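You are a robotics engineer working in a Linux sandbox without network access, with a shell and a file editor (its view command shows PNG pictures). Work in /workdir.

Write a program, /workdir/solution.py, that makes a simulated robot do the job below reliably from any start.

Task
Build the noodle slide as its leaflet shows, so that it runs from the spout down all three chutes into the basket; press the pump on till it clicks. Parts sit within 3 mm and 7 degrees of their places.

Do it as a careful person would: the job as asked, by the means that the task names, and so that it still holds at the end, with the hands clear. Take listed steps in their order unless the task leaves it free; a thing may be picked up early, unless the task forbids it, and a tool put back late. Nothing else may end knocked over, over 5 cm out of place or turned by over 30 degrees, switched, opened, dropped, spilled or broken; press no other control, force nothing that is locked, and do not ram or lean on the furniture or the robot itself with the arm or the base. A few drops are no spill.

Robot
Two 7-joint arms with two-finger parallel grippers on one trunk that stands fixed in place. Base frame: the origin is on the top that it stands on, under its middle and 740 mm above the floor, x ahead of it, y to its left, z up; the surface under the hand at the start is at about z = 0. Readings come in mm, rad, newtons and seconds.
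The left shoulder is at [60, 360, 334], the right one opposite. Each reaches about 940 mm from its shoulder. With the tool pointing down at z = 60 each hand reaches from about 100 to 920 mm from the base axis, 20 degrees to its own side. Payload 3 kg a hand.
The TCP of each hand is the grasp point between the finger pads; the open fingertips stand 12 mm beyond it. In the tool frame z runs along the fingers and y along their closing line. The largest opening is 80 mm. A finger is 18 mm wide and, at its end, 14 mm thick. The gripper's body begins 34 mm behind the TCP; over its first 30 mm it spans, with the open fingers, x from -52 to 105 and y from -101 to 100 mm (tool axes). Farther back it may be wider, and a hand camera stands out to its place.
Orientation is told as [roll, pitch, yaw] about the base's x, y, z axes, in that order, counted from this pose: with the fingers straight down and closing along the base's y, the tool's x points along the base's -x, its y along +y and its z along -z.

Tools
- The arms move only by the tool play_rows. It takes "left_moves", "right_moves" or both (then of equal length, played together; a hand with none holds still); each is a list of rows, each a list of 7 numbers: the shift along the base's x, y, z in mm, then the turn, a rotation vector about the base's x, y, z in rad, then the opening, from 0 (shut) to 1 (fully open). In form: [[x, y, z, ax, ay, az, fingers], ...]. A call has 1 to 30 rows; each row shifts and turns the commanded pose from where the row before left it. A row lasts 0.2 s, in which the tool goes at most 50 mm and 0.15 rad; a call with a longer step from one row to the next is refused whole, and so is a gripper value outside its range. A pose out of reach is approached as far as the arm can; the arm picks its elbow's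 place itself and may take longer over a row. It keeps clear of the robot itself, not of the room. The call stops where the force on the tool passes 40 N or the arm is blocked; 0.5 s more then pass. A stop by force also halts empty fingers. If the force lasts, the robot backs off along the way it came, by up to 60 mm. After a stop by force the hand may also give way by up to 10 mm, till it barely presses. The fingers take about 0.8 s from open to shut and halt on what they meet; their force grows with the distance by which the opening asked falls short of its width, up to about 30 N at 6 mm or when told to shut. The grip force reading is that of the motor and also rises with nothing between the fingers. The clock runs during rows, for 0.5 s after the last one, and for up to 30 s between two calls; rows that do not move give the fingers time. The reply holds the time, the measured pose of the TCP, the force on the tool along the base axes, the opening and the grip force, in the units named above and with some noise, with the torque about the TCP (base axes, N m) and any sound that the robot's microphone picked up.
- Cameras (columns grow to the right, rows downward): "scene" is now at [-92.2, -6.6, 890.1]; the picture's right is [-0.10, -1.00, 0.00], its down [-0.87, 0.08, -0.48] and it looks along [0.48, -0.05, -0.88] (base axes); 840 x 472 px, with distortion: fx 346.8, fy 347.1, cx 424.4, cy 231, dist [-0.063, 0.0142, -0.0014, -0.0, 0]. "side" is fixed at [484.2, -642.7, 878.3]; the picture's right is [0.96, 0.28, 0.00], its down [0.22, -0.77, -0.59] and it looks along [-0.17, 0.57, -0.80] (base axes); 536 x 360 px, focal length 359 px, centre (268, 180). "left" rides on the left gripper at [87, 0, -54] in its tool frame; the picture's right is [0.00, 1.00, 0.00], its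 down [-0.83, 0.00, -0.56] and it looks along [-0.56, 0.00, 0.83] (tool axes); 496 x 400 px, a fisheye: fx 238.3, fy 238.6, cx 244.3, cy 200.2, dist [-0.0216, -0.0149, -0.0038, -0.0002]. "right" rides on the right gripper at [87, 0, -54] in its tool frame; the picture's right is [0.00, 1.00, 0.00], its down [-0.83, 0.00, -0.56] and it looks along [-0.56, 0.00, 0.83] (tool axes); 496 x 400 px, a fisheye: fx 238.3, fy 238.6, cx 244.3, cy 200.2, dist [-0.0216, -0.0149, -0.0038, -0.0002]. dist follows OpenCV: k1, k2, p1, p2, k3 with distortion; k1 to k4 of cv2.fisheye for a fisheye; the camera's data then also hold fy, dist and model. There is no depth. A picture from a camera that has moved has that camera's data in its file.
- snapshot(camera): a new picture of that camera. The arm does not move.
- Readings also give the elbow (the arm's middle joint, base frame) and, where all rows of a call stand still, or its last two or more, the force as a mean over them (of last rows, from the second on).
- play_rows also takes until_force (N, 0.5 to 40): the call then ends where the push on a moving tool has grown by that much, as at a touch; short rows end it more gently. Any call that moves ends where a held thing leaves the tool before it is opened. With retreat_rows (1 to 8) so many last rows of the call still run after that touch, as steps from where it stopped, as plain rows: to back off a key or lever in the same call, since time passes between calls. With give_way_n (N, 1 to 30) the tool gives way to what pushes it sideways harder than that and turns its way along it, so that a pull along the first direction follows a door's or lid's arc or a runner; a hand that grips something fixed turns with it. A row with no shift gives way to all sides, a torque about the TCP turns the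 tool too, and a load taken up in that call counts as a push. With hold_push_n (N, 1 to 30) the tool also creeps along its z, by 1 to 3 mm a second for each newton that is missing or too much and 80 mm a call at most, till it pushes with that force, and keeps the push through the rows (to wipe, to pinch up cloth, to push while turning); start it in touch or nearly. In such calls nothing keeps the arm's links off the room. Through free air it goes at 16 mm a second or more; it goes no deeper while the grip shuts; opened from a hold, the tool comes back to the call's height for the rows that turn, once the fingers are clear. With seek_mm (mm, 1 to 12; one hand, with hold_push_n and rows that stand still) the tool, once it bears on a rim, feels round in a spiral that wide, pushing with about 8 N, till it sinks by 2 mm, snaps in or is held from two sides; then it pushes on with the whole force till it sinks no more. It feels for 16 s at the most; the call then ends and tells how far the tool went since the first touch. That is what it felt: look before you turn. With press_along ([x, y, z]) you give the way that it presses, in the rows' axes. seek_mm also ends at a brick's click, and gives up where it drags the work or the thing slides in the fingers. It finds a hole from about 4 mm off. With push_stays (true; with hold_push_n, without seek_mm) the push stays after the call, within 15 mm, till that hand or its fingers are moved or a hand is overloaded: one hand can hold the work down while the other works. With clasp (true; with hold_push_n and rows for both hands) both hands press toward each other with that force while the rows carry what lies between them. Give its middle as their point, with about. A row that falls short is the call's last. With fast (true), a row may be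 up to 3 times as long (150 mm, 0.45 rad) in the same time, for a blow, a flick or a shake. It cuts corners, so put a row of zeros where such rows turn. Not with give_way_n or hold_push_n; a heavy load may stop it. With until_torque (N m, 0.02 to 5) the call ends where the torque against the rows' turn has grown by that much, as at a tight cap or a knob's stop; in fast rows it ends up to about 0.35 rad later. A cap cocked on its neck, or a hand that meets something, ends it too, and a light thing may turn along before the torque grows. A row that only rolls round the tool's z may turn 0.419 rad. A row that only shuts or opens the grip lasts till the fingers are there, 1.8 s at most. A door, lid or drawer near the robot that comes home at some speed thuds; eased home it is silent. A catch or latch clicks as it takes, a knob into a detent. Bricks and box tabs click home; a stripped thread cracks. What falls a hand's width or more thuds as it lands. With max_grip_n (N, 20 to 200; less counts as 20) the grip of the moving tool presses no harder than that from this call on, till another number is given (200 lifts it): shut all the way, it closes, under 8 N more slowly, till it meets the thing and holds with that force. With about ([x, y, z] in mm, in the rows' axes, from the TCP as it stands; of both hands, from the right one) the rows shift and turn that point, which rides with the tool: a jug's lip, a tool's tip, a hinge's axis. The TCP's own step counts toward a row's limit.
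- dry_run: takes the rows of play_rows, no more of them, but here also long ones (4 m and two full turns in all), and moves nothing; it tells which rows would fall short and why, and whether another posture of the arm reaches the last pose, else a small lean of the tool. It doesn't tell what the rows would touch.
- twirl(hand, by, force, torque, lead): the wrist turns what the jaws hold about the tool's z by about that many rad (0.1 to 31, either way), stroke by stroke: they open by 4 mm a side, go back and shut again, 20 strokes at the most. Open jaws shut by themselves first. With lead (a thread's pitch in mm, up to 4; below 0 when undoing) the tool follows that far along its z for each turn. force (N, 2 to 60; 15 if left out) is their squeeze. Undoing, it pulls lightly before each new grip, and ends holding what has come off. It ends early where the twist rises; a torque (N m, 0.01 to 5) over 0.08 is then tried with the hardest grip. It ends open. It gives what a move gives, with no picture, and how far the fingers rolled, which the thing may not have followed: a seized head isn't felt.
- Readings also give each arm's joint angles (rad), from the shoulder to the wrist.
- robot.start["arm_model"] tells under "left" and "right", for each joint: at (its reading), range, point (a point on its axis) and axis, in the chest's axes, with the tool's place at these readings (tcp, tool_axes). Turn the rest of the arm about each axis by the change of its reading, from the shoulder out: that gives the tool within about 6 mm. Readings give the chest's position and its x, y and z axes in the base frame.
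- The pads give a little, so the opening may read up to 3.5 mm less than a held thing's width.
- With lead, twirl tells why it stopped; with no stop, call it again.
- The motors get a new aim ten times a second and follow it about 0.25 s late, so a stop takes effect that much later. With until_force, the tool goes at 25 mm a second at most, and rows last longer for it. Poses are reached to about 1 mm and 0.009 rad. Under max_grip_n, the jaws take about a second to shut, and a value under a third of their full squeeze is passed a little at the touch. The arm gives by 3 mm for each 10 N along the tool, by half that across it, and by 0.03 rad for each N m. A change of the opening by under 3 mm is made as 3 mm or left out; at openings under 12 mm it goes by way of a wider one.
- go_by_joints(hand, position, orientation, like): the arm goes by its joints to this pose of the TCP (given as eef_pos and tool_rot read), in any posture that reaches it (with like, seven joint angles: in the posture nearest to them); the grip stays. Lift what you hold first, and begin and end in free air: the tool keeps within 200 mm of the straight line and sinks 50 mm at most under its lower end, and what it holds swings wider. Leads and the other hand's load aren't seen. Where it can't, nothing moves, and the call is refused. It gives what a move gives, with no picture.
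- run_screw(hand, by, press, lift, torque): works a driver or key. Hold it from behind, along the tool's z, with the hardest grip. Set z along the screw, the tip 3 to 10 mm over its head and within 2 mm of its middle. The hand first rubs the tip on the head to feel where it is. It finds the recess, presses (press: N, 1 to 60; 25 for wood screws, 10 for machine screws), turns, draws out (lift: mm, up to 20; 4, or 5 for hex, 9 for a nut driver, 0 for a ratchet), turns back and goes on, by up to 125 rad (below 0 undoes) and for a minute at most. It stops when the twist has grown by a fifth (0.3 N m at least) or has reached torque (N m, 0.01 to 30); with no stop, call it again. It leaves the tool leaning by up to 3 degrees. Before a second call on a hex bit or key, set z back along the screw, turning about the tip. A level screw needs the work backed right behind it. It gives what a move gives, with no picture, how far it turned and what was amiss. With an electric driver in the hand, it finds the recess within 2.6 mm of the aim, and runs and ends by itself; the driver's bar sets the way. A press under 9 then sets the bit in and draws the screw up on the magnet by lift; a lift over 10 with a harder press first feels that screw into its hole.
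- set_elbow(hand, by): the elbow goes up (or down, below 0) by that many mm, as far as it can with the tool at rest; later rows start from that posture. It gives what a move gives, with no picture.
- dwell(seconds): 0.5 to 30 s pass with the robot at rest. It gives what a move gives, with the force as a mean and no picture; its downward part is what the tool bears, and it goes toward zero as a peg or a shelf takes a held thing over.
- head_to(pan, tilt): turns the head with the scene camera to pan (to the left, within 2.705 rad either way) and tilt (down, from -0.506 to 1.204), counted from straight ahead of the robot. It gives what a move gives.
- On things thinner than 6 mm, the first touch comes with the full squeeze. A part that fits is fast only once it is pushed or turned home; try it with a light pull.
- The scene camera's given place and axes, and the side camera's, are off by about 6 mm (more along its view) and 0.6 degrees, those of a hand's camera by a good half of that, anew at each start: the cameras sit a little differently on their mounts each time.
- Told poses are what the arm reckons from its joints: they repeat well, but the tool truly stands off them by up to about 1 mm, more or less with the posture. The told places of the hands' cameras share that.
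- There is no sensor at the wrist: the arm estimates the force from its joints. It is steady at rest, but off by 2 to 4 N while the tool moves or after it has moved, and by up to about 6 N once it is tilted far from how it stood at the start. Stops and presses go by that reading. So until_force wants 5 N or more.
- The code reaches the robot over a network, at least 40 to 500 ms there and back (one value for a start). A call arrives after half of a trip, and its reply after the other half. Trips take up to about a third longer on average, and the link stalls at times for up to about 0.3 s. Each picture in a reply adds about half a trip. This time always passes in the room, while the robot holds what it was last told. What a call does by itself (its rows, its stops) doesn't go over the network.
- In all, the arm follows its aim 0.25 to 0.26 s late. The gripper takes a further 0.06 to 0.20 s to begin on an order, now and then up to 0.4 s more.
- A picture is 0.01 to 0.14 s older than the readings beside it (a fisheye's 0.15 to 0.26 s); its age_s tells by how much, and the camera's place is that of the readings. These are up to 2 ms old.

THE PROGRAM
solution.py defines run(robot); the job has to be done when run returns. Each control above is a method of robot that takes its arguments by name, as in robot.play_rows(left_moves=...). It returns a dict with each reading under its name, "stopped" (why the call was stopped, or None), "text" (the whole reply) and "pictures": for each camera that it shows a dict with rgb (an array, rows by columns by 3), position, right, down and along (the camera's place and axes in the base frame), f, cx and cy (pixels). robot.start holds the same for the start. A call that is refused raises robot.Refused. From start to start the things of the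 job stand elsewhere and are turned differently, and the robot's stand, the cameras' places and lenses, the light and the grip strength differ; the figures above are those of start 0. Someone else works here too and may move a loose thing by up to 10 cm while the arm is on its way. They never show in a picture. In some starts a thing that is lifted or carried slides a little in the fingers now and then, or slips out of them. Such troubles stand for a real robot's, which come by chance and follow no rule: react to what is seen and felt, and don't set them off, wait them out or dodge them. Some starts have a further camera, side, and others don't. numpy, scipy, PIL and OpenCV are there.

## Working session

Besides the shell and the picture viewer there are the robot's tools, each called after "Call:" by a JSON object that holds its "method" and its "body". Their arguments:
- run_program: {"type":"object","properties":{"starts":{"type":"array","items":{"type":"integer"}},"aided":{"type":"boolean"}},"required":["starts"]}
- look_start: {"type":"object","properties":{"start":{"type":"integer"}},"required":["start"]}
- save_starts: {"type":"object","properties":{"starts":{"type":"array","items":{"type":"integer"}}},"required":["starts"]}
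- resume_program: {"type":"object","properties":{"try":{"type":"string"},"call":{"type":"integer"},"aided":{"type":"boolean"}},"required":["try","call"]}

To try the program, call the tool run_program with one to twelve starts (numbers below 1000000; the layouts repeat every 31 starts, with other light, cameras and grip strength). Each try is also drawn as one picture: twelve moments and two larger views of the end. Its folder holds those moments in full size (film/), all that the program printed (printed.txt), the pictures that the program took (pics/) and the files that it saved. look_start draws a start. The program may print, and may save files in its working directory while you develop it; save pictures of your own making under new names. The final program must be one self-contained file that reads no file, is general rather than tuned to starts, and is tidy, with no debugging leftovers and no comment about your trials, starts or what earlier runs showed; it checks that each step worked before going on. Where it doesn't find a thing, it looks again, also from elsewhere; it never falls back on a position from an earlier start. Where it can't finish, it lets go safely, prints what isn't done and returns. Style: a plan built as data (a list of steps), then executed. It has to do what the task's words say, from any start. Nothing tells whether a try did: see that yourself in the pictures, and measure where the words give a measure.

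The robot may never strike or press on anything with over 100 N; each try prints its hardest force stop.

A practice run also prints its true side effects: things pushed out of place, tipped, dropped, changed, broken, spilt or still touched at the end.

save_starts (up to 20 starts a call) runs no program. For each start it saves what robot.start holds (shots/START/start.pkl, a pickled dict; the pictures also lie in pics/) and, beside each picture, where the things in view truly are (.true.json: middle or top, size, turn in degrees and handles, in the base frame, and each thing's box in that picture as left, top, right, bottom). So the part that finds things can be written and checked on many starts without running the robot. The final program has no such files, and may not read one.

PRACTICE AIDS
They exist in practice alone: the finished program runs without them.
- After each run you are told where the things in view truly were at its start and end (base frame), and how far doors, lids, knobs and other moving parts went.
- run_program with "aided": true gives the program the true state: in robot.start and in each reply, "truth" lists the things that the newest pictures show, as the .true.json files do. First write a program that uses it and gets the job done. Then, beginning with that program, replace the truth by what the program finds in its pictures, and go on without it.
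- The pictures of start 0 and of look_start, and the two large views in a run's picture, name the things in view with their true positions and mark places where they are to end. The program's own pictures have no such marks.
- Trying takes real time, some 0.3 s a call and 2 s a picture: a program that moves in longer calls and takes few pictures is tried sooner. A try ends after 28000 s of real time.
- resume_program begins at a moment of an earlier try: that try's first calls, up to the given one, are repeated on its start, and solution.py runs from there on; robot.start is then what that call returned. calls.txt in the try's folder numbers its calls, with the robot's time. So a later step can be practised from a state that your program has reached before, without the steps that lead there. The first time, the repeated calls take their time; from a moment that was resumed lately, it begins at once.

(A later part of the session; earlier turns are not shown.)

```bash
cd /workdir && cat src/j_shop.py
```

```text
# ---------------------------------------------------------------------------
# What is known about the workplace, and how the hands get about in it
# ---------------------------------------------------------------------------

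LEVELS = (0.0, BASIN_FLOOR, 8.0)    # what a part can stand on: the table, the basin, a board
UNSEEN_TOP = 170.0      # no part stands higher on the table than this
PARTS_REACH = 640.0     # the parts lie up to this far to either side of the basin
BOARD = 400.0           # parts on one board lie within this of each other
SEARCHED = ((370, 0), (220, -280), (220, 280), (500, -280), (500, 280), (170, 0), (560, 0), (350, -480), (350, 480))

LENIENT = 2.0           # where a thing is known to be about there, its edges tell more than its colour

# How a part may have slipped in the fingers, as (mm down, mm along the tool's axes, degrees about them). They are tried
# in rounds, each with how likely it is and with the likeness at which no further round is needed.
SLIPS = ((1.0, 2 * CONVINCING, [(0, 0 * X, 0 * Y)]),
         (0.87, CERTAIN, [(sunk, 0 * X, pitch * Y) for sunk in (0, 6, 12, 18) for pitch in (0, 12, -12, 28, -28)][1:]
          + [(0, 0 * X, swing) for swing in (4 * X, -4 * X, 5 * Z, -5 * Z)]),
         (0.75, CONVINCING, [(0, x * X + z * Z, pitch * Y) for x in (0, -8, 8) for z in (0, 8, 16, -8)
                             for pitch in (0, 20, -20, 42, -42, 65, -65)]))


@dataclass
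class Hold:
    hand: str
    part: Thing
    grasp: Grasp
    source: np.ndarray      # where the part was taken from
    doubtful: bool          # the holding hand's camera does not tell enough of how it sits
    troubles: int = 0


def viewpoint(target, distance, yaw, elevation):
    """The tool pose from which the hand's camera looks at a point."""
    tool = turn(Z, yaw) @ turn(Y, elevation - 56) @ FINGERS_DOWN
    camera = tool @ CAMERA_ON_TOOL
    return shift(np.asarray(target) - camera[:3, 2] * distance - place_of(camera)) @ tool


def is_at(part, seat):
    """Whether a part is in this seat, leaving aside how a round one is turned."""
    distance, angle = gap_between(seat, part.pose)
    return distance < 2.5 and tilt_of(part.pose) < 4 and (part.kind.round_body or angle < 6)


class Shop:
    def __init__(self, rig):
        self.rig = rig
        self.basin = None
        self.loose = []
        self.stacks = {site: [] for site in (*POSTS, "ring")}
        self.floor = UNSEEN_TOP
        self.hold = None
        self.failed = []        # poses at which a grasp or a hand-over went wrong
        self.surprises = []     # pictures that did not show what was expected
        self.strays = []        # loose parts that are only about where they are booked
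        self.leads = []         # where missing parts were last seen

    @property
    def middle(self):
        return self.basin.middle[1] if self.basin else 0.0

    @property
    def built(self):
        return [part for stack in self.stacks.values() for part in stack]

    @property
    def top(self):
        return max(thing.skin[:, 2].max() for thing in (self.basin, *self.built))

    @property
    def free_hands(self):
        return [hand for hand in SIDE if not (self.hold and self.hold.hand == hand)]

    def things(self, *without):
        return [thing for thing in (self.basin, *self.built, *self.loose, self.hold and self.hold.part)
                if thing is not None and thing not in without]

    def missing(self, kind):
        return kind.count - sum(thing.kind is kind for thing in self.things())

    def stance(self, hand):
        stance = Stance(hand, self.rig.tool(hand), self.rig.posture(hand), self.rig.width(hand))
        if hand not in self.free_hands:
            stance.load = load_of(self.hold.part.kind, self.hold.grasp)
        return stance

    def resting(self, hand):
        tool = shift(380, SIDE[hand] * max(450, SIDE[hand] * self.middle + 420), 450) @ FINGERS_DOWN
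        return Stance(hand, tool, self.rig.arms[hand].postures(tool, (0.0,))[0][0, 0])

    def room(self, hand, without=None, other=None):
        bounds = np.array([[-300, min(-620, self.middle - 620)], [780, self.middle + 640]])
        things = self.things(without, self.hold and self.hold.part)
        return Room(self.rig, hand, things, other or self.stance(OTHER[hand]), bounds, self.floor)

    def seats(self, step):
        """The poses in which the step's part is in its place."""
        if step.site == "ring":
            return [self.basin.pose @ shift(*RING, BASIN_FLOOR) @ turn(Z, yaw) for yaw in range(0, 360, 30)]
        top = self.basin.pose @ shift(*POSTS[step.site][1:], POST_TOP)
        for below in self.stacks[step.site][:step.level]:
            top = below.pose @ shift(0, 0, below.kind.top)
        return [top @ turn(Z, heading) for heading in step.headings]

    def spots(self, part, source):
        """Poses at the roomiest places in which a part can be put aside, upright or as it lay."""
        others = cKDTree(np.concatenate([thing.skin[:, :2] for thing in self.things(part)]))
        places = np.array([(x, self.middle + side * y, LEVELS[-1])
                           for x in (280, 340, 400, 460) for y in (240, 300, 360) for side in SIDE.values()])
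        room = np.minimum(others.query(places[:, :2])[0], 90) - np.linalg.norm(places[:, :2] - [380, 0], axis=1) / 8
        chosen, poses = [], []
        for place in places[np.argsort(-room)]:
            if len(chosen) < 3 and all(np.linalg.norm(place - other) > 100 for other in chosen):
                chosen.append(place)
        for place, yaw, attitude in itertools.product(chosen, range(0, 360, 45), (np.eye(4), source)):
            pose = turn(Z, yaw) @ shift(-apply(attitude, part.kind.mesh.middle)) @ attitude
            poses.append(shift(place - Z * apply(pose, part.kind.mesh.corners)[:, 2].min()) @ pose)
        return [pose for pose in poses if others.query(apply(pose, part.kind.mesh.skin)[:, :2])[0].min() > 15]

    # Moving

    def go(self, hand, poses):
        stopped = self.rig.play(hand, [*poses, poses[-1]])["stopped"]
        distance, angle = gap_between(self.rig.tool(hand), poses[-1])
        if stopped or distance > 5 or angle > 3:
            raise Trouble(f"the {hand} hand ended {distance:.0f} mm and {angle:.0f} degrees short ({stopped})")

    def climb(self, hand):
        stance = self.stance(hand)
        if stance.tool[2, 3] < HIGH - 10:
            way = self.room(hand).ascent(stance, HIGH)
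            note("   blind climb", hand, stance.tool, stance.q) if not way else None  #DEV
            self.rig.play(hand, way[0] if way else evenly([stance.tool, raised(stance.tool, HIGH - stance.tool[2, 3])]))
            if self.rig.tool(hand)[2, 3] < HIGH - 70:
                raise Trouble(f"the {hand} hand can't get up")

    def rest(self, hand):
        """Takes a hand up and to its resting place, if need be in stages."""
        rig, arm, resting = self.rig, self.rig.arms[hand], self.resting(hand)
        if np.abs(rig.posture(hand) - resting.q).max() < 0.3 and max(gap_between(rig.tool(hand), resting.tool)) < 8:
            return
        self.climb(hand)
        for share in (0.5, 0.25, 0.5, 0.1, 0.3, 0.5):
            if rig.jump(hand, resting.tool, resting.q):
                return
            q = rig.posture(hand) + share * (resting.q - rig.posture(hand))
            stage = raised(arm.tools(q)[0], max(0.0, HIGH + 50 - arm.tools(q)[0, 2, 3]))
            if not rig.jump(hand, stage, arm.solve(q, stage, 20)[0][0]):
                rig.slide(hand, shift(share * (place_of(resting.tool) - place_of(rig.tool(hand)))) @ rig.tool(hand))
        raise Trouble(f"the {hand} hand does not get to its resting place")

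    def travel(self, hand, goal, q):
        """Brings a hand to a pose, if there is a clear way. An empty one takes up the posture q on the way."""
        room, stance = self.room(hand), self.stance(hand)
        way = room.path(stance, goal, q)
        if hand in self.free_hands and (way is None or np.abs(way[1].q - q).max() > 0.4):
            above = room.ascent(Stance(hand, goal, q, stance.opening), HIGH)
            if above:
                self.climb(hand)
                jumped = self.rig.jump(hand, above[0][-1], above[1])
                way = ([*above[0][::-1], goal], None) if jumped else room.path(self.stance(hand), goal, q)
        if way:
            self.go(hand, way[0])
        return way is not None

    def withdraw(self, hand):
        """Takes a hand to its resting place, by a planned way if there is one."""
        resting = self.resting(hand)
        if not self.travel(hand, resting.tool, resting.q):
            self.rest(hand)

    # Looking over the table

    def look_from(self, hand, tools):
        """A picture from the first of the poses that the hand can get to, as a list; empty if there is none."""
        room, stance = self.room(hand), self.stance(hand)
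        for tool in tools:
            postures = room.postures(tool, stance.opening, stance.q)
            if postures and room.is_clear(stance, [tool], ROOMY) and self.travel(hand, tool, postures[0][1]):
                return [self.rig.look(hand)]
        return []

    def look_at(self, hand, target, distance, yaw, elevation):
        swings = (0, 20, -20, 40, -40, 70, -70)
        return self.look_from(hand, [viewpoint(target, distance, yaw + swing, elevation) for swing in swings])

    def look_over(self, hand):
        """Pictures of the basin and of the table on this hand's side of it."""
        side, centre = SIDE[hand], place_of(self.basin.pose)
        y = centre[1] + side * 310
        self.rest(OTHER[hand])
        sights = ((centre, 320, -75 * side, 60), (centre + 60 * X, 380, 0, 75), (centre, 320, 50 * side, 60),
                  ((350, y + 50 * side, 20), 340, 60 * side, 58), ((430, y, 20), 340, 0, 62),
                  ((300, y, 20), 380, 0, 90), ((330, y, 20), 340, -150 * side, 60))
        return [view for sight in sights for view in self.look_at(hand, *sight)]

    def look_around(self, target, distance, count=4):
        """Pictures of a place from several sides."""
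        views = []
        for hand in sorted(self.free_hands, key=lambda hand: -SIDE[hand] * (target[1] - self.middle)):
            tools = [viewpoint(target, distance, -yaw * SIDE[hand], elevation) for elevation in (60, 85, 48)
                     for yaw in (-90, -60, -30, 0, 30, 60, 90, 120, 150, 180, -150, -120)]
            while len(views) < count and tools:
                self.rest(OTHER[hand])
                new = self.look_from(hand, tools := [tool for tool in tools if all(
                    np.linalg.norm(place_of(tool @ CAMERA_ON_TOOL) - view.eye) > 0.55 * distance for view in views)])
                views, tools = views + new, tools if new else []
        return views

    def find_basin(self):
        for pan, aside in ((0.25, 0), (0.0, 150), (0.55, 150), (-0.4, 0)):
            for hand in SIDE:
                tool = shift(-aside, 0, aside / 2) @ self.resting(hand).tool
                self.climb(hand)
                self.rig.jump(hand, tool, self.rig.arms[hand].postures(tool, (0.0,))[0][0, 0])
            self.rig.call("head_to", pan=pan, tilt=1.1)
            for _, basin in find(BASIN, [self.rig.look("scene")], [], (200, -300), (520, 450), 1):
                return basin
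        raise Trouble("the basin is not to be seen")

    def survey(self):
        """Finds the basin, the leaflet and the parts, and how the hands' cameras sit on their mounts."""
        self.basin, self.loose = None, []
        self.basin = self.find_basin()
        views = [view for hand in SIDE for view in self.look_over(hand)]
        self.basin = best_fit(BASIN, [self.basin.pose, self.basin.pose @ turn(Z, 180)], views, [], (14, 10, 7, 5))[1]
        self.calibrate(views, (12, 9, 7, 5, 4, 3, 2, 2))
        self.find_missing(views, CERTAIN)
        self.calibrate(views, (3, 2, 2))
        self.search()

    def calibrate(self, views, reaches):
        fit([self.basin], views, self.things(self.basin), reaches, upright_tie(self.basin, 0.2, 0.1),
            [self.rig.mounts[hand] for hand in SIDE])
        note("basin", self.basin.pose, likeness(self.basin, views, []), *self.rig.mounts.values())  #DEV

    def find(self, kind, views, wanted, perched):
        """Looks all over the table and, for perched parts, on the slide: a list of (likeness, thing), best first."""
        x, reach = ((500, 750), 250) if kind is LEAFLET else ((60, 680), PARTS_REACH)
        feet = [Thing(FOOT, shift(*arm.shoulder[:2], 0)) for arm in self.rig.arms.values() if kind is RISER]
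        known, centre = self.things() + feet, self.basin.middle[:2]
        found = find(kind, views, known, *np.column_stack([x, centre[1] + np.array([-reach, reach])]), wanted)
        if perched and kind in PARTS:
            found += find(kind, views, known, centre - 170, centre + 170, wanted, self.top)
        return sorted(found, key=lambda entry: -entry[0])

    def find_missing(self, views, least, perched=False):
        """Enters the missing things that the views show with this likeness. Fainter ones are leads."""
        for kind in filter(self.missing, (LEAFLET, *PARTS)):
            for score, thing in self.find(kind, views, self.missing(kind), perched):
                if not self.missing(kind) or any(overlaps(thing, other) for other in self.loose):
                    continue
                if score < (least if len(thing.views) > 2 else CERTAIN):
                    note("faint", kind.name, thing.pose, score)  #DEV
                    self.leads.append(thing.middle)
                else:
                    self.loose.append(thing)
                    if kind in PARTS:
                        self.refine(thing, thing.views)

    def seen_in_place(self, thing, views):
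        """Whether the views show a thing where it is believed to be; None where too few of them look there."""
        others = self.things(thing)
        close = nearest_views([v for v in views if not hidden_by(others, v.eye, thing.middle[None])[0]], thing.middle, 4)
        if len(close) < 2:
            return None
        seen = fit_near(thing.kind, thing.pose, close, others, (3, 2, 2), [0.4, 0.4, 0.4, 1, 1, 1])
        return likeness(seen, close, others) > CONVINCING

    def forget(self, part):
        self.loose.remove(part)
        self.leads.append(part.middle)

    def take_stock(self, views):
        """Drops from the books what the views show to be gone, and looks in them for all that is missing."""
        centre = self.basin.middle
        close = [view for view in nearest_views(views, centre, 5) if np.linalg.norm(view.eye - centre) < 520]
        if len(close) > 1 and not self.follow_basin(close):
            for _, found in find(BASIN, close, [], centre[:2] - 130, centre[:2] + 130, 1):
                self.move_basin(found.pose)
                self.follow_basin(close)
        seen = {part: self.seen_in_place(part, views) for part in self.loose if part.kind in PARTS}
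        gone = [part for part in seen if seen[part] is False]
        note("gone", *(p.kind.name for p in gone), *(p.pose for p in gone)) if gone else None  #DEV
        for part in seen:       # a board takes along all that is on it
            if not seen[part] and any(np.linalg.norm(part.middle - other.middle) < BOARD for other in gone):
                self.forget(part)
        self.find_missing(views, CONVINCING, perched=len(close) > 1)
        for stack in self.stacks.values():
            if stack and not self.missing(stack[-1].kind) and self.seen_in_place(stack[-1], views) is False:
                self.recheck_top(stack, views)

    def recheck_top(self, stack, views):
        """Books a stack's top part as loose if the views clearly show it out of its place."""
        top = stack.pop()
        note("doubted", top.kind.name, top.pose)  #DEV
        for score, part in self.find(top.kind, views, 1, perched=True)[:1]:
            if score > CERTAIN and not is_at(part, top.pose):
                note("come off", part.kind.name, part.pose)  #DEV
                self.loose.append(part)
                return
        stack.append(top)

    def look_into(self, place):
        """Pictures of a place on the table, or of the slide if that stands there."""
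        if np.linalg.norm(place[:2] - self.basin.middle[:2]) < 150:
            return self.look_around(np.array([*place[:2], self.top / 2]), 260 + self.top / 3)
        return self.look_around(np.array([*place[:2], 20]), 320)

    def search(self):
        """Looks from more places for as long as something is missing, first where it was last seen."""
        self.floor = UNSEEN_TOP
        places = [np.array([x, self.middle + y]) for x, y in SEARCHED]
        visited = []
        while any(map(self.missing, (LEAFLET, *PARTS))) and (self.leads or places):
            place = (self.leads or places).pop(0)[:2]
            if all(np.linalg.norm(place - earlier) > 90 for earlier in visited):
                note("search", place, *(k.name for k in (LEAFLET, *PARTS) if self.missing(k)))  #DEV
                visited.append(place)
                self.take_stock(self.look_into(place))
        self.floor, self.leads = FLOOR, []

    def look_again(self, place):
        """Finds out what has moved near a place."""
        for hand in SIDE:
            self.climb(hand)
        self.floor = UNSEEN_TOP
        views, self.surprises = self.surprises + self.look_into(place), []
        for part in self.strays:
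            self.forget(part)
        self.strays = []
        self.take_stock(views)
        self.search()

    # Looking closely

    def refine(self, part, views):
        """Fits a loose part to all views of it, and stands it straight where they allow that."""
        others = self.things(part)
        part.pose = best_rival(part, views, others, (3, 2))[1].pose
        least, middle = 0.85 * likeness(part, views, others), part.middle
        for level in LEVELS if tilt_of(part.pose) < 20 and part.pose[2, 3] < 16 else ():
            straight = Thing(part.kind, upright(*middle[:2], level, yaw_of(part.pose)) @ shift(*-part.kind.mesh.middle[:2], 0))
            fit([straight], views, others, (4, 3, 2, 2), upright_tie(straight, level, 0.15))
            if (score := likeness(straight, views, others)) > least:
                least, part.pose = score, straight.pose
        note(part.kind.name, part.pose, likeness(part, views, others), len(views))  #DEV

    def move_basin(self, pose):
        move = pose @ inv(self.basin.pose)
        for thing in (self.basin, *self.built):
            thing.pose = move @ thing.pose

    def slide(self):
        """The basin and all that is built on it, as one thing."""
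        sheets = [(colour, apply(inv(self.basin.pose) @ thing.pose, grid))
                  for thing in (self.basin, *self.built) for colour, grid in thing.kind.mesh.sheets]
        return Thing(replace(BASIN, mesh=Mesh(*sheets, spacing=3.5)), self.basin.pose)

    def follow_basin(self, views):
        """Follows the basin, and what is built on it, to where the views show it close by. Tells whether they do."""
        slide, others, tried = self.slide(), self.things(self.basin, *self.built), []
        for x, y in ((0, 0), (7, 0), (-7, 0), (0, 7), (0, -7)):
            guess = upright(*place_of(slide.pose)[:2] + [x, y], 0, yaw_of(slide.pose))
            seen = fit_near(slide.kind, guess, views, others, (5, 3, 2, 2), [20, 20, 0.7, 0.15, 0.15, 10])
            tried.append((edge_support(seen, views, others) * (0.87 if x or y else 1.0), seen.pose))
        score, pose = max(tried, key=lambda entry: entry[0])
        note("   basin seen", inv(self.basin.pose) @ pose, score)  #DEV
        if score > CONVINCING:
            self.move_basin(pose)
        return score > CONVINCING

    def sight_basin(self, view):
        if not self.follow_basin([view]):
            raise Trouble("the basin is not where it was")

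    def sight_loose(self, part, view):
        """Checks that a loose part is still where it was, and adds the view to those of it."""
        others = self.things(part)
        seen = fit_near(part.kind, part.pose, [view], others, (6, 4, 3, 2), [1, 1, 1, 3, 3, 3])
        score = likeness(seen, [view], others, LENIENT)
        aside = np.cross(seen.middle - part.middle, unit(part.middle - view.eye))
        note("   loose seen", inv(part.pose) @ seen.pose, score, np.linalg.norm(aside))  #DEV
        if score < CONVINCING or np.linalg.norm(aside) > 2.5:
            self.strays.append(part)
            self.surprises.append(view)
            raise Trouble(f"the {part.kind.name} is not where it was")
        part.views = [view, *part.views[:5]]
        self.refine(part, part.views)

    def is_held(self):
        return self.rig.asked[self.hold.hand] == 0 and self.rig.width(self.hold.hand) > max(1.0, self.hold.grasp.width / 3)

    def sight_held(self, *views):
        """Finds how the part now sits in the fingers. Tells whether it is seen there."""
        hold, tool = self.hold, self.rig.tool(self.hold.hand)
        part, others = hold.part, self.things(hold.part)
        part.pose = tool @ inv(hold.grasp.tool)
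        pads, tried = tool @ shift(0, 0, PAD_MIDDLE), []
        for odds, enough, slips in SLIPS:
            for sunk, along, swing in slips:
                guess = raised(pads @ shift(along) @ spin(np.radians(swing)) @ inv(pads) @ part.pose, -sunk)
                seen = fit_near(part.kind, guess, views, others, (8, 6, 4, 3), [1.5, 1, 1.5, 3, 3, 3], pads)
                if part.kind.keyed:
                    settle_peg(seen, views, others)
                seen = fit_near(part.kind, seen.pose, views, others, (2, 2), [1.5, 1, 1.5, 3, 3, 3], pads)
                tried.append((odds * likeness(seen, views, others, LENIENT), seen.pose))
            score, pose = max(tried, key=lambda entry: entry[0])
            if score > enough and (len(tried) > 1 or gap_between(pose, part.pose)[0] < 2):
                break
        note("   held seen", inv(tool) @ pose @ inv(part.pose) @ tool, score, len(tried))  #DEV
        if score > CONVINCING:
            part.pose, hold.grasp = pose, replace(hold.grasp, tool=inv(pose) @ tool)
        return score > CONVINCING

    def sight_placed(self, part, seat, view):
        """Finds a part that stands free over its seat, at any height on the peg. Tells whether it is seen there."""
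        others = self.things(part)
        tried = [fit_near(part.kind, raised(seat, height), [view], others, (5, 4, 3, 2, 2), [0.5, 0.5, 3, 1, 1, 3])
                 for height in (0, 4, 8, 12)]
        scores = [likeness(seen, [view], others, LENIENT) for seen in tried]
        score, part.pose = max(scores), tried[np.argmax(scores)].pose
        note("   placed", inv(seat) @ part.pose, score)  #DEV
        return score > CONVINCING
```

```bash
cd /workdir && cat src/k_work.py src/l_job.py; cat devtail.py
```

```text
# ---------------------------------------------------------------------------
# Taking, passing and fitting parts
# ---------------------------------------------------------------------------

TWISTS = (0, 0, 7, -7, 14, -14)             # degrees to try where a socket does not go onto its peg
EASINGS = ((1.5, 5), (3.0, 9))              # mm down and mm of play in the fingers to try there
PUSHES = (12, 18, 25, 32, 39, 40)           # newtons to try till a part clicks


class Builder:
    def __init__(self, shop):
        self.shop, self.rig = shop, shop.rig
        self.inspected = False

    def travel(self, hand, goal, q):
        if not self.shop.travel(hand, goal, q):
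            raise Trouble(f"the {hand} hand finds no clear way")

    def back_off(self, hand, grasp):
        """Opens the fingers and draws the hand back along them."""
        self.rig.fingers(hand, max(grasp.opening, self.rig.width(hand) + 4 * (self.rig.asked[hand] == 0)))
        self.rig.slide(hand, backed(self.rig.tool(hand), STAND_OFF), 10)

    # Taking

    def choose(self, step):
        """The part that is easiest to get to the step's place, and how to take it."""
        shop = self.shop
        parts = sorted((part for part in shop.loose if part.kind is step.kind),
                       key=lambda part: (tilt_of(part.pose) // 10, np.linalg.norm(part.middle - shop.basin.middle)))
        seats = shop.seats(step)
        direct = [Planner(shop, part, part.pose, seats) for part in parts]
        by_a_stop = [Planner(shop, part, part.pose, shop.spots(part, part.pose), seats) for part in parts]
        for effort, planner in (*itertools.product(EFFORTS, direct), *itertools.product(ASIDE, by_a_stop)):
            pick = planner.best_pick(effort)
            if pick:
                note("effort", "a" if planner.goal else EFFORTS.index(effort)) if effort is not EFFORTS[0] else None  #DEV
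                return planner.part, pick
        raise Trouble(f"no {step.kind.name} can be taken" if parts else f"no {step.kind.name} is to be seen")

    def grip(self, hand, part, grasp):
        """Goes in from the stand-off and shuts the fingers on the part."""
        tool = part.pose @ grasp.tool
        self.rig.slide(hand, backed(tool, STAND_OFF - 10))
        stopped = self.rig.slide(hand, tool, 5, until_force=10)
        if not stopped and gap_between(self.rig.tool(hand), tool)[0] < 4:
            self.rig.fingers(hand, 0)
        note("   gripped", part.kind.name, self.rig.width(hand), inv(tool) @ self.rig.tool(hand), self.rig.force(hand))  #DEV
        if self.rig.asked[hand] or abs(self.rig.width(hand) - grasp.width + 1) > 3.5:
            self.shop.failed.append(tool)
            self.back_off(hand, grasp)
            raise Trouble(f"the fingers did not get hold of the {part.kind.name}")
        return replace(grasp, tool=inv(part.pose) @ self.rig.tool(hand))

    def take(self, step):
        shop, rig = self.shop, self.rig
        part, pick = self.choose(step)
        for _ in range(3):
            hand, before = pick.hand, part.pose
            note("pick", hand, part.pose, part.pose @ pick.grasp.tool, pick.grasp.lean)  #DEV
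            shop.rest(OTHER[hand])
            rig.fingers(hand, pick.grasp.opening)
            shop.failed.append(part.pose @ pick.grasp.tool)
            self.travel(hand, backed(part.pose @ pick.grasp.tool, STAND_OFF), pick.q)
            shop.failed.pop()
            shop.sight_loose(part, rig.look(hand))
            grasp = kept_still(part.kind, pick.grasp, before, part.pose)
            distance, angle = gap_between(before @ pick.grasp.tool, part.pose @ grasp.tool)
            if distance < 5 and angle < 10 and (not part.kind.top or abs(wrap(yaw_of(inv(before) @ part.pose), 90)) < 6):
                break
            part, pick = self.choose(step)
        else:
            raise Trouble(f"the {part.kind.name} is not seen clearly")
        grasp = self.grip(hand, part, grasp)
        shop.loose.remove(part)
        shop.hold = Hold(hand, part, grasp, part.pose, doubtful=part.kind.hides_socket)
        rig.slide(hand, raised(rig.tool(hand), LIFT), 5, until_force=15)
        self.check_hold()

    def check_hold(self):
        hold = self.shop.hold
        if not self.shop.is_held():
            raise Trouble(f"the {hold.part.kind.name} has slipped out of the fingers")
        view = self.rig.look(hold.hand)
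        if not self.shop.sight_held(view):
            raise Unsure(f"the {hold.part.kind.name} is not in the fingers as it should be")
        return view

    # Carrying

    def hand_over(self, plan):
        shop, rig, hold = self.shop, self.rig, self.shop.hold
        giver, taker, part, given = hold.hand, plan.taker.hand, hold.part, hold.grasp
        note("hand over", plan.meeting @ hold.grasp.tool, plan.meeting @ plan.taker.grasp.tool)  #DEV
        self.travel(giver, plan.meeting @ given.tool, plan.giver_q)
        rig.fingers(taker, plan.taker.grasp.opening)
        waiting = backed(plan.meeting @ plan.taker.grasp.tool, STAND_OFF)
        postures = [plan.taker.q, *(q for _, q in shop.room(taker).postures(waiting, plan.taker.grasp.opening))]
        if not any(shop.travel(taker, waiting, q) for q in postures):
            shop.failed.append(plan.meeting)
            raise Unsure(f"the {taker} hand finds no clear way to the {giver} one")
        before = rig.tool(giver) @ inv(given.tool)
        if not (shop.is_held() and shop.sight_held(rig.look(giver), rig.look(taker))):
            raise Unsure(f"the {part.kind.name} is not in the fingers as it should be")
        grasp = kept_still(part.kind, plan.taker.grasp, before, part.pose)
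        if gap_between(part.pose @ grasp.tool, plan.meeting @ plan.taker.grasp.tool)[1] > 6 or np.linalg.norm(
                part.middle - apply(before, part.kind.mesh.middle)) > 3:
            shop.withdraw(taker)
            return
        hold.grasp, hold.hand = self.grip(taker, part, grasp), taker
        hold.doubtful = part.kind.hides_socket
        self.back_off(giver, given)
        shop.withdraw(giver)
        self.check_hold()

    def examine(self):
        """Shows the held part's foot to the other hand's camera, to learn how it sits and how its socket is turned."""
        shop, hold = self.shop, self.shop.hold
        hand, viewer, side, part = hold.hand, OTHER[hold.hand], SIDE[hold.hand], hold.part
        for x, lean in ((430, 30), (360, 15), (480, 40)):
            room, stance = shop.room(hand), shop.stance(hand)
            shown = shift(x, np.clip(shop.middle, -100, 100) + 60 * side, 330) @ turn(X, -lean * side)
            tools = [shown @ turn(Z, yaw) @ hold.grasp.tool for yaw in range(0, 360, 45)]
            options = [(cost, tool, q) for tool in tools for cost, q in room.postures(tool, stance.opening, stance.q)[:1]]
            if any(shop.travel(hand, tool, q) for _, tool, q in sorted(options, key=lambda entry: entry[0])):
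                views = shop.look_at(viewer, place_of(shown), 150, 65 * side, -25)
                seen = views and shop.is_held() and shop.sight_held(self.rig.look(hand), *views)
                shop.withdraw(viewer)
                note("   socket", seen and settle_peg(Thing(part.kind, part.pose), views, []))  #DEV
                if not part.kind.hides_socket or (seen and settle_peg(Thing(part.kind, part.pose), views, []) > CONVINCING):
                    break
                self.check_hold()
        hold.doubtful = False

    def bring(self, seats, efforts=EFFORTS, goal=(), precise=False):
        """Gets the held part over one of the seats. Tells which, or None if it finds no way."""
        shop, hold = self.shop, self.shop.hold
        shop.rest(OTHER[hold.hand])
        for _ in range(6):
            planner = Planner(shop, hold.part, hold.part.pose, seats, goal)
            plan = planner.onward(shop.stance(hold.hand), hold.grasp, efforts)
            if plan is None:
                break
            if isinstance(plan, HandOver):
                self.hand_over(plan)
            elif precise and hold.doubtful:
                self.examine()
            else:
                note("deliver", hold.hand, plan.seat @ hold.grasp.tool)  #DEV
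                self.travel(hold.hand, raised(plan.seat @ hold.grasp.tool, HOVER), plan.q)
                return plan.seat
        return None

    # Setting down

    def nearest_seat(self, step, pose):
        return min(self.shop.seats(step), key=lambda seat: gap_between(seat, pose)[1])

    def lower(self, seat, beyond=1.0):
        """Lets the held part down till it bears. Tells how high over the seat that is."""
        hold, rig = self.shop.hold, self.rig
        hand, tool = hold.hand, seat @ hold.grasp.tool
        above = raised(tool, PEG_LENGTH + 3)
        if rig.slide(hand, above, 8):
            raise Trouble(f"the {hold.part.kind.name} did not get over its place")
        rig.settle(hand, above)
        rig.slide(hand, raised(rig.tool(hand), -PEG_LENGTH - 3 - beyond), 1.5, until_force=7)
        note("   lowered", step_between(tool, rig.tool(hand)) * [1, 1, 1, 57, 57, 57], rig.force(hand))  #DEV
        return rig.tool(hand)[2, 3] - tool[2, 3]

    def slacken(self, seat):
        """Lets a part that sticks at its peg's tip find its way down between eased fingers. Tells whether it does."""
        shop, rig, hold = self.shop, self.rig, self.shop.hold
        hand, stuck = hold.hand, rig.tool(hold.hand)
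        for depth, play in EASINGS:
            rig.slide(hand, raised(stuck, -depth), 1.5)
            rig.fingers(hand, hold.grasp.width + play)
            rig.slide(hand, raised(stuck, -depth - 1.5), 1.5)
            seen = shop.sight_placed(hold.part, seat, rig.look(hand))
            if seen and hold.part.pose[2, 3] - seat[2, 3] < 6:
                return True
        rig.slide(hand, stuck, 3)
        rig.fingers(hand, 0)
        return False

    def slip_on(self, step, seat):
        """Sets the part on its peg."""
        shop, rig, hold = self.shop, self.rig, self.shop.hold
        hand, part = hold.hand, hold.part
        for twist in TWISTS:
            shop.sight_basin(self.check_hold())
            seat = self.nearest_seat(step, seat)
            if gap_between(seat, part.pose)[1] > 30 or tilt_of(part.pose) > 8:
                raise Unsure(f"the {part.kind.name} has slid in the fingers")
            if self.lower(seat @ turn(Z, twist)) < 3 or self.slacken(seat @ turn(Z, twist)):
                return seat
            rig.slide(hand, raised(rig.tool(hand), HOVER - PEG_LENGTH), 4)
        raise Unsure(f"the {part.kind.name} does not go onto its peg")

    def leave(self, step, seat):
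        """Lets go, and checks that the part is in its place."""
        shop, hold = self.shop, self.shop.hold
        part, shop.hold = hold.part, None
        self.back_off(hold.hand, hold.grasp)
        part.pose, part.views = seat, [self.rig.look(hold.hand)]
        shop.loose.append(part)
        shop.follow_basin(part.views)
        seat = self.nearest_seat(step, seat)
        if not shop.sight_placed(part, seat, *part.views) or part.pose[2, 3] - seat[2, 3] > 4:
            shop.strays.append(part)
            raise Trouble(f"the {part.kind.name} is not in its place")
        self.enter(step, part, seat)

    def enter(self, step, part, seat):
        """Books a loose part as built."""
        shop = self.shop
        shop.loose.remove(part)
        shop.stacks[step.site].append(part)
        square = yaw_of(shop.basin.pose)
        yaw = square + wrap(yaw_of(part.pose) - square, 90 if part.kind.top else 360)
        part.pose = upright(*place_of(part.pose)[:2], seat[2, 3], yaw)

    def put_aside(self, goal=()):
        """Sets the held part down on a free spot, if possible one from where it can be got to the goal."""
        shop, rig, hold = self.shop, self.rig, self.shop.hold
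        spots = shop.spots(hold.part, hold.source)
        spot = self.bring(spots, ASIDE, goal)
        if spot is None:
            shop.rest(hold.hand)
            spot = self.bring([*spots, hold.source])
        note("aside", spot)  #DEV
        if spot is None:
            rig.slide(hold.hand, raised(rig.tool(hold.hand), 25 - rig.tool(hold.hand)[2, 3]), 5, until_force=7)
        else:
            self.lower(spot, 12)
        shop.hold = None
        self.back_off(hold.hand, hold.grasp)
        shop.look_again(place_of(rig.tool(hold.hand)))

    # The kinds of step

    def fit(self, step):
        shop, self.inspected = self.shop, False
        if shop.hold and (shop.hold.troubles > 3 or shop.hold.part.kind is not step.kind):
            self.put_aside()
        for part, seat in itertools.product(shop.loose, shop.seats(step)):
            if part.kind is step.kind and is_at(part, seat):
                return self.enter(step, part, seat)
        if not shop.hold:
            self.take(step)
        seat = self.bring(shop.seats(step), precise=True)
        if seat is None:
            return self.put_aside(shop.seats(step))
        return self.leave(step, self.slip_on(step, seat))

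    def press(self, step):
        """Presses on the part's peg with shut fingers, harder each time, till it clicks."""
        shop, rig = self.shop, self.rig
        part = shop.stacks[step.site][step.level]
        above = raised(part.pose, part.kind.top + PEG_LENGTH + 30)
        options = []
        for hand in SIDE:
            room, stance = shop.room(hand, other=shop.resting(OTHER[hand])), shop.stance(hand)
            for tool in (above @ turn(Z, yaw) @ FINGERS_DOWN for yaw in range(0, 360, 30)):
                if room.is_clear(stance, [tool], TIGHT):
                    options += [(cost, hand, tool, q) for cost, q in room.postures(tool, stance.opening, stance.q)[:1]]
        if not options:
            raise Trouble(f"no hand gets to the {part.kind.name}")
        _, hand, above, q = min(options, key=lambda entry: entry[0])
        shop.rest(OTHER[hand])
        self.travel(hand, above, q)
        rig.fingers(hand, 0)
        rig.settle(hand, above)
        for push in PUSHES:
            if not part.clicked:
                heard = len(rig.sounds)
                rig.slide(hand, raised(above, -42), 3 if push == PUSHES[-1] else 1.5, until_force=push)
                note("   pressed", push, rig.tool(hand)[2, 3] - above[2, 3], rig.sounds[heard:])  #DEV
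                part.clicked = clicks(rig.sounds[heard:])
        rig.slide(hand, raised(above, 30), 10)
        rig.fingers(hand, MAX_OPENING)
        if not part.clicked:
            raise Trouble(f"the {part.kind.name} has not clicked")

    def inspect(self, step):
        """Looks the whole slide over, so that what has come off it is fitted again."""
        self.shop.floor = FLOOR
        self.shop.take_stock(self.shop.look_into(self.shop.basin.middle))
        self.inspected = True

    def is_done(self, step):
        if step.action == "inspect":
            return self.inspected
        parts = self.shop.stacks[step.site][step.level:]
        return bool(parts) and (step.action == "fit" or parts[0].clicked)

    def recover(self, trouble):
        """Gets the hands clear after some trouble, and finds out how things now stand."""
        shop, rig, hold = self.shop, self.rig, self.shop.hold
        place = place_of(rig.tool(hold.hand if hold else rig.last_moved))
        if hold and not shop.is_held():
            shop.hold = None
            rig.call("dwell", seconds=3)
        if gap_between(*map(rig.tool, SIDE))[0] < 250:
            shop.withdraw(shop.free_hands[0])
        if shop.hold:
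            hold.troubles, hold.doubtful = hold.troubles + 1, True
            if isinstance(trouble, Unsure) and hold.troubles < 3:
                return
            shop.withdraw(hold.hand)
            place = shop.basin.middle
        shop.look_again(place)


def clicks(sounds):
    return any(word in sound for sound in sounds for word in ("snap", "click"))


# ---------------------------------------------------------------------------
# The job, in the leaflet's order
# ---------------------------------------------------------------------------

@dataclass(frozen=True)
class Step:
    action: str
    kind: Kind = BASIN
    site: str = "all"
    level: int = 0                          # how many parts are under it
    headings: tuple = (0, 90, 180, 270)     # degrees from the basin's x axis that it may face

    def __str__(self):
        return f"{self.action} {self.kind.name} ({self.site})"


PLAN = [
    Step("fit", DISH, "red post"),
    Step("fit", BASKET, "ring"),
    Step("fit", PUMP, "black post"),
    Step("press", PUMP, "black post"),
    Step("fit", JOINT, "first green post"),
    Step("fit", CHUTE, "first green post", 1, (180,)),
    Step("fit", JOINT, "second green post"),
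    Step("fit", JOINT, "second green post", 1),
    Step("fit", CHUTE, "second green post", 2, (-90,)),
    Step("fit", JOINT, "third green post"),
    Step("fit", JOINT, "third green post", 1),
    Step("fit", JOINT, "third green post", 2),
    Step("fit", CHUTE, "third green post", 3, (0,)),
    Step("fit", RISER, "black post", 1),
    Step("fit", SPOUT, "black post", 2, (0,)),
    Step("inspect"),
]
MOST_TRIES = 20         # at any one step, recoveries included


def carry_out(builder):
    """Does the first step that is not done, for as long as there is one. Returns the steps that are left."""
    tries, trouble = collections.Counter(), None
    while (left := [step for step in PLAN if not builder.is_done(step)]) and tries[left[0]] < MOST_TRIES:
        tries[left[0]] += 1
        try:
            if trouble:
                builder.recover(trouble)
            else:
                dump(builder.shop)  #DEV
                note("STEP", left[0], left[0].level)  #DEV
                getattr(builder, left[0].action)(left[0])
            trouble = None
        except Trouble as new:
            print(f"{left[0]}: {new}")
            note("TROUBLE", new)  #DEV
            trouble = new
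    return left


def clear_hands(builder):
    """Sets down what is still held, and takes both hands away."""
    shop = builder.shop
    for _ in range(3):
        try:
            if shop.hold and shop.is_held():
                builder.put_aside()
            for hand in SIDE:
                shop.rest(hand)
                builder.rig.fingers(hand, MAX_OPENING)
            return
        except Trouble as trouble:
            print(f"clear the hands: {trouble}")


def run(robot):
    builder, left = Builder(Shop(Rig(robot))), PLAN
    try:
        builder.shop.survey()
        left = carry_out(builder)
        clear_hands(builder)
    except Trouble as trouble:
        print(f"survey: {trouble}")
    print("Not done: " + ", ".join(map(str, left)) if left else "The slide is built.")

import pickle, time, traceback, os
def ps(v):
    if isinstance(v,np.ndarray) and v.shape==(4,4):
        if abs(v[2,2])>.9 and np.linalg.norm(v[:3,3])<25 and gap_between(np.eye(4),v)[1]<25:
            return '<%.1f %.1f %.1f|%.1f %.1f %.1f>'%tuple(step_between(np.eye(4),v)*[1,1,1,57.3,57.3,57.3])
        w=v@FINGERS_DOWN if v[2,2]<-.5 else v
        return '(%.1f %.1f %.1f y%.1f t%.1f)'%(*v[:3,3],yaw_of(w),tilt_of(w))
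    if isinstance(v,np.ndarray): return str(v.round(1).tolist()).replace(',','')
    if isinstance(v,float): return '%.2f'%v
    return str(v)
NOTES=[];REC=[None]
def note(*a):
    line=('%d '%REC[0].n if REC[0] else '')+' '.join(ps(v) for v in a);NOTES.append(line)
    if VERBOSE: print(line)
VERBOSE=False
class Recorder:
    def __init__(s,robot,n=0): s.robot=robot;s.start=robot.start;s.Refused=robot.Refused;s.log=[];s.n=n;REC[0]=s
    def __getattr__(s,name):
        def call(**k):
            s.n+=1
            try: r=getattr(s.robot,name)(**k)
            except s.Refused as e:
                s.log.append((name,k,'REFUSED '+str(e)));note('REFUSED',name,e);raise
            s.log.append((name,k,dict(r)))
            if r.get('stopped') and name!='dry_run': note('   stop:',r['stopped'][:90])
            for key in r:
                if 'sound' in key or 'heard' in key: note('   sound:',key,r[key])
            return r
        return call
def dev_run(robot,body):
    rec=Recorder(robot);t0=time.process_time()
    try: body(rec)
    except Exception: traceback.print_exc();NOTES.append(traceback.format_exc())
    print('calls',rec.n,'pics',sum(c[0]=='snapshot' for c in rec.log),'cpu %.0f'%(time.process_time()-t0),'clock',[c[2]['time'] for c in rec.log if 'time' in c[2] and not isinstance(c[2],str)][-1:])
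    pickle.dump((STATES,RAW),open('states.pkl','wb'));pickle.dump((dict(robot.start),rec.log,rec.n-len(rec.log)),open('log.pkl','wb'));open('notes.txt','w').write('\n'.join(NOTES)+'\n')
def resumed(robot):
    S=pickle.load(open('/workdir/shots/0/start.pkl','rb'))
    robot.start={**S,**robot.start};return Rig(robot)
STATES={};RAW={};KN={k.name:k for k in (LEAFLET,BASIN,PAD,*PARTS)}
def dump(shop):
    if not isinstance(shop.rig.robot,Recorder) or shop.hold: return
    def th(t):
        for v in t.views:
            if id(v) not in RAW:
                d={k:x for k,x in v.__dict__.items() if k not in('colours','mount')};d['rgb']=v.rgb.astype('u1');d['pads']=[]
                d['cam']=[c for c,m in shop.rig.mounts.items() if m is v.mount][0];RAW[id(v)]=d;KEEP.append(v)
        return t.kind.name,t.pose.copy(),[id(v) for v in t.views],t.clicked
    STATES[REC[0].n]=dict(basin=th(shop.basin),loose=[th(t) for t in shop.loose],
        stacks={k:[th(t) for t in v] for k,v in shop.stacks.items()},mounts={k:m.copy() for k,m in shop.rig.mounts.items()},asked=dict(shop.rig.asked),state={k:v for k,v in shop.rig.state.items() if k!='pictures'})
KEEP=[]
def restore(rig,run,n=None):
    import glob
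    S,raw=pickle.load(open(glob.glob(f'/workdir/runs/{run}*/states.pkl')[0],'rb'));S=S[n or min(S)];shop=Shop(rig);V={}
    for c in rig.mounts: rig.mounts[c][:]=S['mounts'][c]
    def view(i):
        if i not in V:
            v=V[i]=View.__new__(View);v.__dict__.update(raw[i]);v.rgb=v.rgb.astype('f4');v.colours=colour_maps(v.rgb);v.mount=rig.mounts[v.cam]
        return V[i]
    def th(t): return Thing(KN[t[0]],t[1],[view(i) for i in t[2]],(*t,True)[3])
    shop.basin=th(S['basin']);shop.loose=[th(t) for t in S['loose']+S.get('scenery',[])]
    shop.stacks={k:[th(t) for t in v] for k,v in S['stacks'].items()};rig.asked=S['asked'];shop.floor=FLOOR;shop.saved=S
    return shop
def resume(robot,run,n,steps=None):
    def body(rec):
        rec.n=n;shop=restore(resumed(rec),run,n)
        B=Builder(shop);print('left',len(carry_out(B)));clear_hands(B)
    dev_run(robot,body)
```

```bash
cd /workdir && cat dev.py sub.py w4.py t13.py; grep -h "left the tool\|stop:" runs/022*/notes.txt | sed 's/^[0-9]* *//' | cut -c1-60 | sort | uniq -c | sort -rn | head -20
```

```text
import glob,time,sys
for f in sorted(glob.glob('/workdir/src/[a-w]_*.py')): exec(compile(open(f).read(),f,'exec'))
exec(open('/workdir/devtail.py').read())
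import tools
from tools import save,grid,up,log,load,pickle
np.set_printoptions(precision=2,suppress=True,linewidth=200)
_S=load(0);ARMS={h:Arm(_S,h) for h in('left','right')}
def tool_of(s,h):
    T=shift(s[h+'_eef_pos']);T[:3,:3]=Rotation.from_euler('xyz',s[h+'_tool_rot']).as_matrix();return T@FINGERS_DOWN
class Fake:
    Refused=KeyError
    def __init__(s): s.start=_S
    def snapshot(s,camera): return {'pictures':{camera:s.pic}}
def mkviews(L,mounts=None):
    rig=Rig(Fake());V=[]
    if mounts: rig.mounts=mounts
    for l in L:
        rig.state=l['state'];rig.robot.pic=l['pic'];v=rig.look(l['cam']);v.cam=l['cam'];v.tag=l['tag'];v.tool=rig.tool(v.cam) if v.cam in SIDE else None;V.append(v)
    return V,rig.mounts
def kind_of(name):
    if 'board' in name: return None
    for k in (LEAFLET,BASIN,*PARTS):
        if k.name in name: return k
def mstr(m): return step_between(np.eye(4),m)*[1,1,1,57.3,57.3,57.3]
def ref(s):
    th,M=pickle.load(open('/workdir/ref.pkl','rb'))[s];V,M=mkviews(tools.slog(s),M)
    return [Thing(KN[n],p) for n,p in th],V,M
class Sim:
    """kinematics only"""
    Refused=KeyError
    def __init__(s,start=None):
        s.start=dict(start or _S);s.q={h:np.array(s.start[h+'_joint angles']) for h in SIDE};s.w={h:80. for h in SIDE};s.stop={h:0 for h in SIDE}
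        s.cmd={h:tool_of(s.start,h) for h in SIDE};s.n=0
    def reply(s):
        r={'stopped':None,'text':''};s.n+=1
        for h in SIDE:
            T=ARMS[h].tools(s.q[h])[0];r[h+'_eef_pos']=place_of(T);r[h+'_tool_rot']=Rotation.from_matrix((T@FINGERS_DOWN)[:3,:3]).as_euler('xyz')
            r[h+'_joint angles']=s.q[h];r[h+'_grip_width']=s.w[h];r[h+'_wrist_force']=[0,0,0]
        return r
    def play_rows(s,**k):
        for h in SIDE:
            T=ARMS[h].tools(s.q[h])[0]
            for row in k.get(h+'_moves',[]):
                assert np.linalg.norm(row[:3])<=50 and np.linalg.norm(row[3:6])<=.15,row
                T=nudged(T,np.array(row[:6]));s.q[h]=ARMS[h].solve(s.q[h],T,8)[0][0];s.w[h]=max(row[6]*80,s.stop[h])
        return s.reply()
    def go_by_joints(s,hand,position,orientation,like):
        s.q[hand]=np.array(like);return s.reply()
    def head_to(s,**k): return s.reply()
    def dry_run(s,**k): return {}
def world(run,robot=None):
    if isinstance(run,int): th,M=pickle.load(open('/workdir/ref.pkl','rb'))[run]
    else: th,M=pickle.load(open(glob.glob(f'/workdir/runs/{run}*/world.pkl')[0],'rb'))
    shop=Shop(Rig(robot or Sim()));T=[Thing(KN[n],p) for n,p in th]
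    shop.basin=[t for t in T if t.kind is BASIN][0];shop.loose=[t for t in T if t.kind is not BASIN]
    for c in shop.rig.mounts: shop.rig.mounts[c][:]=M[c]
    shop.floor=FLOOR
    if not robot:
        for h in SIDE: shop.rest(h)
    return shop
class Replay:
    def __init__(s,run):
        s.start,s.log,s.n0=(*pickle.load(open(glob.glob(f'/workdir/runs/{run}*/log.pkl')[0],'rb')),0)[:3];s.n=0;REC[0]=s
    class Refused(Exception): pass
    def __getattr__(s,name):
        def call(**k):
            if s.n>=len(s.log): raise SystemExit('log ends')
            n,kk,r=s.log[s.n];s.n+=1
            if n!=name: raise SystemExit(f'diverged at {s.n}: {name} for {n}')
            if isinstance(r,str): raise s.Refused(r)
            return r
        return call
def logviews(run,mounts=None):
    """call number -> view"""
    R=Replay(run);rig=Rig(Fake());rig.state=dict(R.start);V={};REC[0]=None
    if mounts: rig.mounts=mounts
    for i,(n,k,rep) in enumerate(R.log,1+R.n0):
        if n=='snapshot':
            rig.robot.pic=rep['pictures'][k['camera']];V[i]=v=rig.look(k['camera']);v.cam=k['camera'];v.state=dict(rig.state);v.age=rig.robot.pic['age_s']
            v.tool=rig.tool(v.cam) if v.cam in SIDE else None
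        elif not isinstance(rep,str) and n!='dry_run': rig.state.update(rep)
    return V
def state(run,n=None,sim=False):
    rig=Rig(Sim());shop=restore(rig,run,n)
    if sim:
        for h in SIDE: rig.robot.q[h]=np.array(shop.saved['state'][h+'_joint angles'])
        rig.state.update(rig.robot.reply())
    return shop
def sub(f,a,b,n=1):
    f=f if '.' in f else __import__('glob').glob(f'/workdir/src/{f}*.py')[0]
    s=open(f).read()
    if s.count(a)<1 or (n and s.count(a)>1): print('!!! SUB FAILED',s.count(a),f,repr(a[:70]));return
    open(f,'w').write(s.replace(a,b))
def redef(f,start,end,new):
    """replaces from the text start up to (not including) the text end"""
    f=f if '.' in f else __import__('glob').glob(f'/workdir/src/{f}*.py')[0]
    s=open(f).read();i=s.find(start);j=s.find(end,i+1) if end else len(s)
    if i<0 or j<0: print('!!! REDEF FAILED',f,start,end);return
    open(f,'w').write(s[:i]+new+s[j:])
from why import *
for r,k in eval(sys.argv[1]):
    shop=getworld(r);st=[s for s in PLAN if not Builder(shop).is_done(s)][0]
    for part in [p for p in shop.loose if p.kind is st.kind]:
        print(r,st,ps(part.pose),part.middle.round(),[(p.kind.name,p.middle.round().tolist()) for p in shop.things(part) if np.linalg.norm(p.middle-part.middle)<130])
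        pl=Planner(shop,part,part.pose,shop.seats(st))
        for hand in SIDE: print('  ',hand,reasons(pl,hand,True,k))
        keep=shop.loose;shop.loose=[p for p in keep if p is part or p.kind is LEAFLET];pl=Planner(shop,part,part.pose,shop.seats(st))
        for hand in SIDE: print('   alone',hand,reasons(pl,hand,True,k))
        shop.loose=keep
    if not [p for p in shop.loose if p.kind is st.kind]: print(r,'none loose')
from t15 import *
for r in eval(sys.argv[1]):
    shop=getworld(r);B=Builder(shop);line=str(r)
    for st in STEPS:
        if B.is_done(st): continue
        t0=time.process_time();NOTES.clear()
        try:
            part,pick=B.choose(st);e=NOTES[-1][-1] if NOTES else '0'
            if e!='0' or tilt_of(part.pose)>5: line+=' %s:%s%s'%(st.kind.name[:2],pick.hand[0],e)
        except Trouble as e:
            part=[p for p in shop.loose if p.kind is st.kind][0];line+=' %s%d:FAIL%s'%(st.kind.name[:2],STEPS.index(st),ps(part.pose))
        dt=time.process_time()-t0
        if dt>15: line+='(%s %.0fs)'%(st.kind.name[:2],dt)
        shop.loose.remove(part);part.pose=shop.seats(st)[0];shop.stacks[st.site].append(part)
    print(line,flush=True)
      7 stop: stopped in row 14 (right hand): the force on the tool 
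      4 stop: stopped in row 9 (right hand): the force on the tool c
      4 stop: stopped in row 7 (right hand): the force on the tool c
      4 stop: stopped in row 7 (left hand): the force on the tool ch
      4 stop: stopped in row 6 (right hand): the force on the tool c
      4 stop: stopped in row 13 (right hand): the force on the tool 
      3 stop: stopped in row 14 (left hand): the force on the tool c
      2 stop: stopped in row 8 (right hand): the held thing left the
      2 stop: stopped in row 17 (right hand): the force on the tool 
      1 stop: stopped in row 9 (right hand): the force on the tool p
      1 stop: stopped in row 8 (right hand): the force on the tool c
      1 stop: stopped in row 6 (left hand): the force on the tool ch
      1 stop: stopped in row 5 (right hand): the held thing left the
      1 stop: stopped in row 5 (right hand): the force on the tool p
      1 stop: stopped in row 5 (left hand): the force on the tool ch
      1 stop: stopped in row 4 (right hand): the force on the tool p
      1 stop: stopped in row 18 (left hand): the force on the tool c
      1 stop: stopped in row 16 (right hand): the force on the tool 
      1 stop: stopped in row 16 (left hand): the held thing left the
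      1 stop: stopped in row 15 (right hand): the force on the tool 
```

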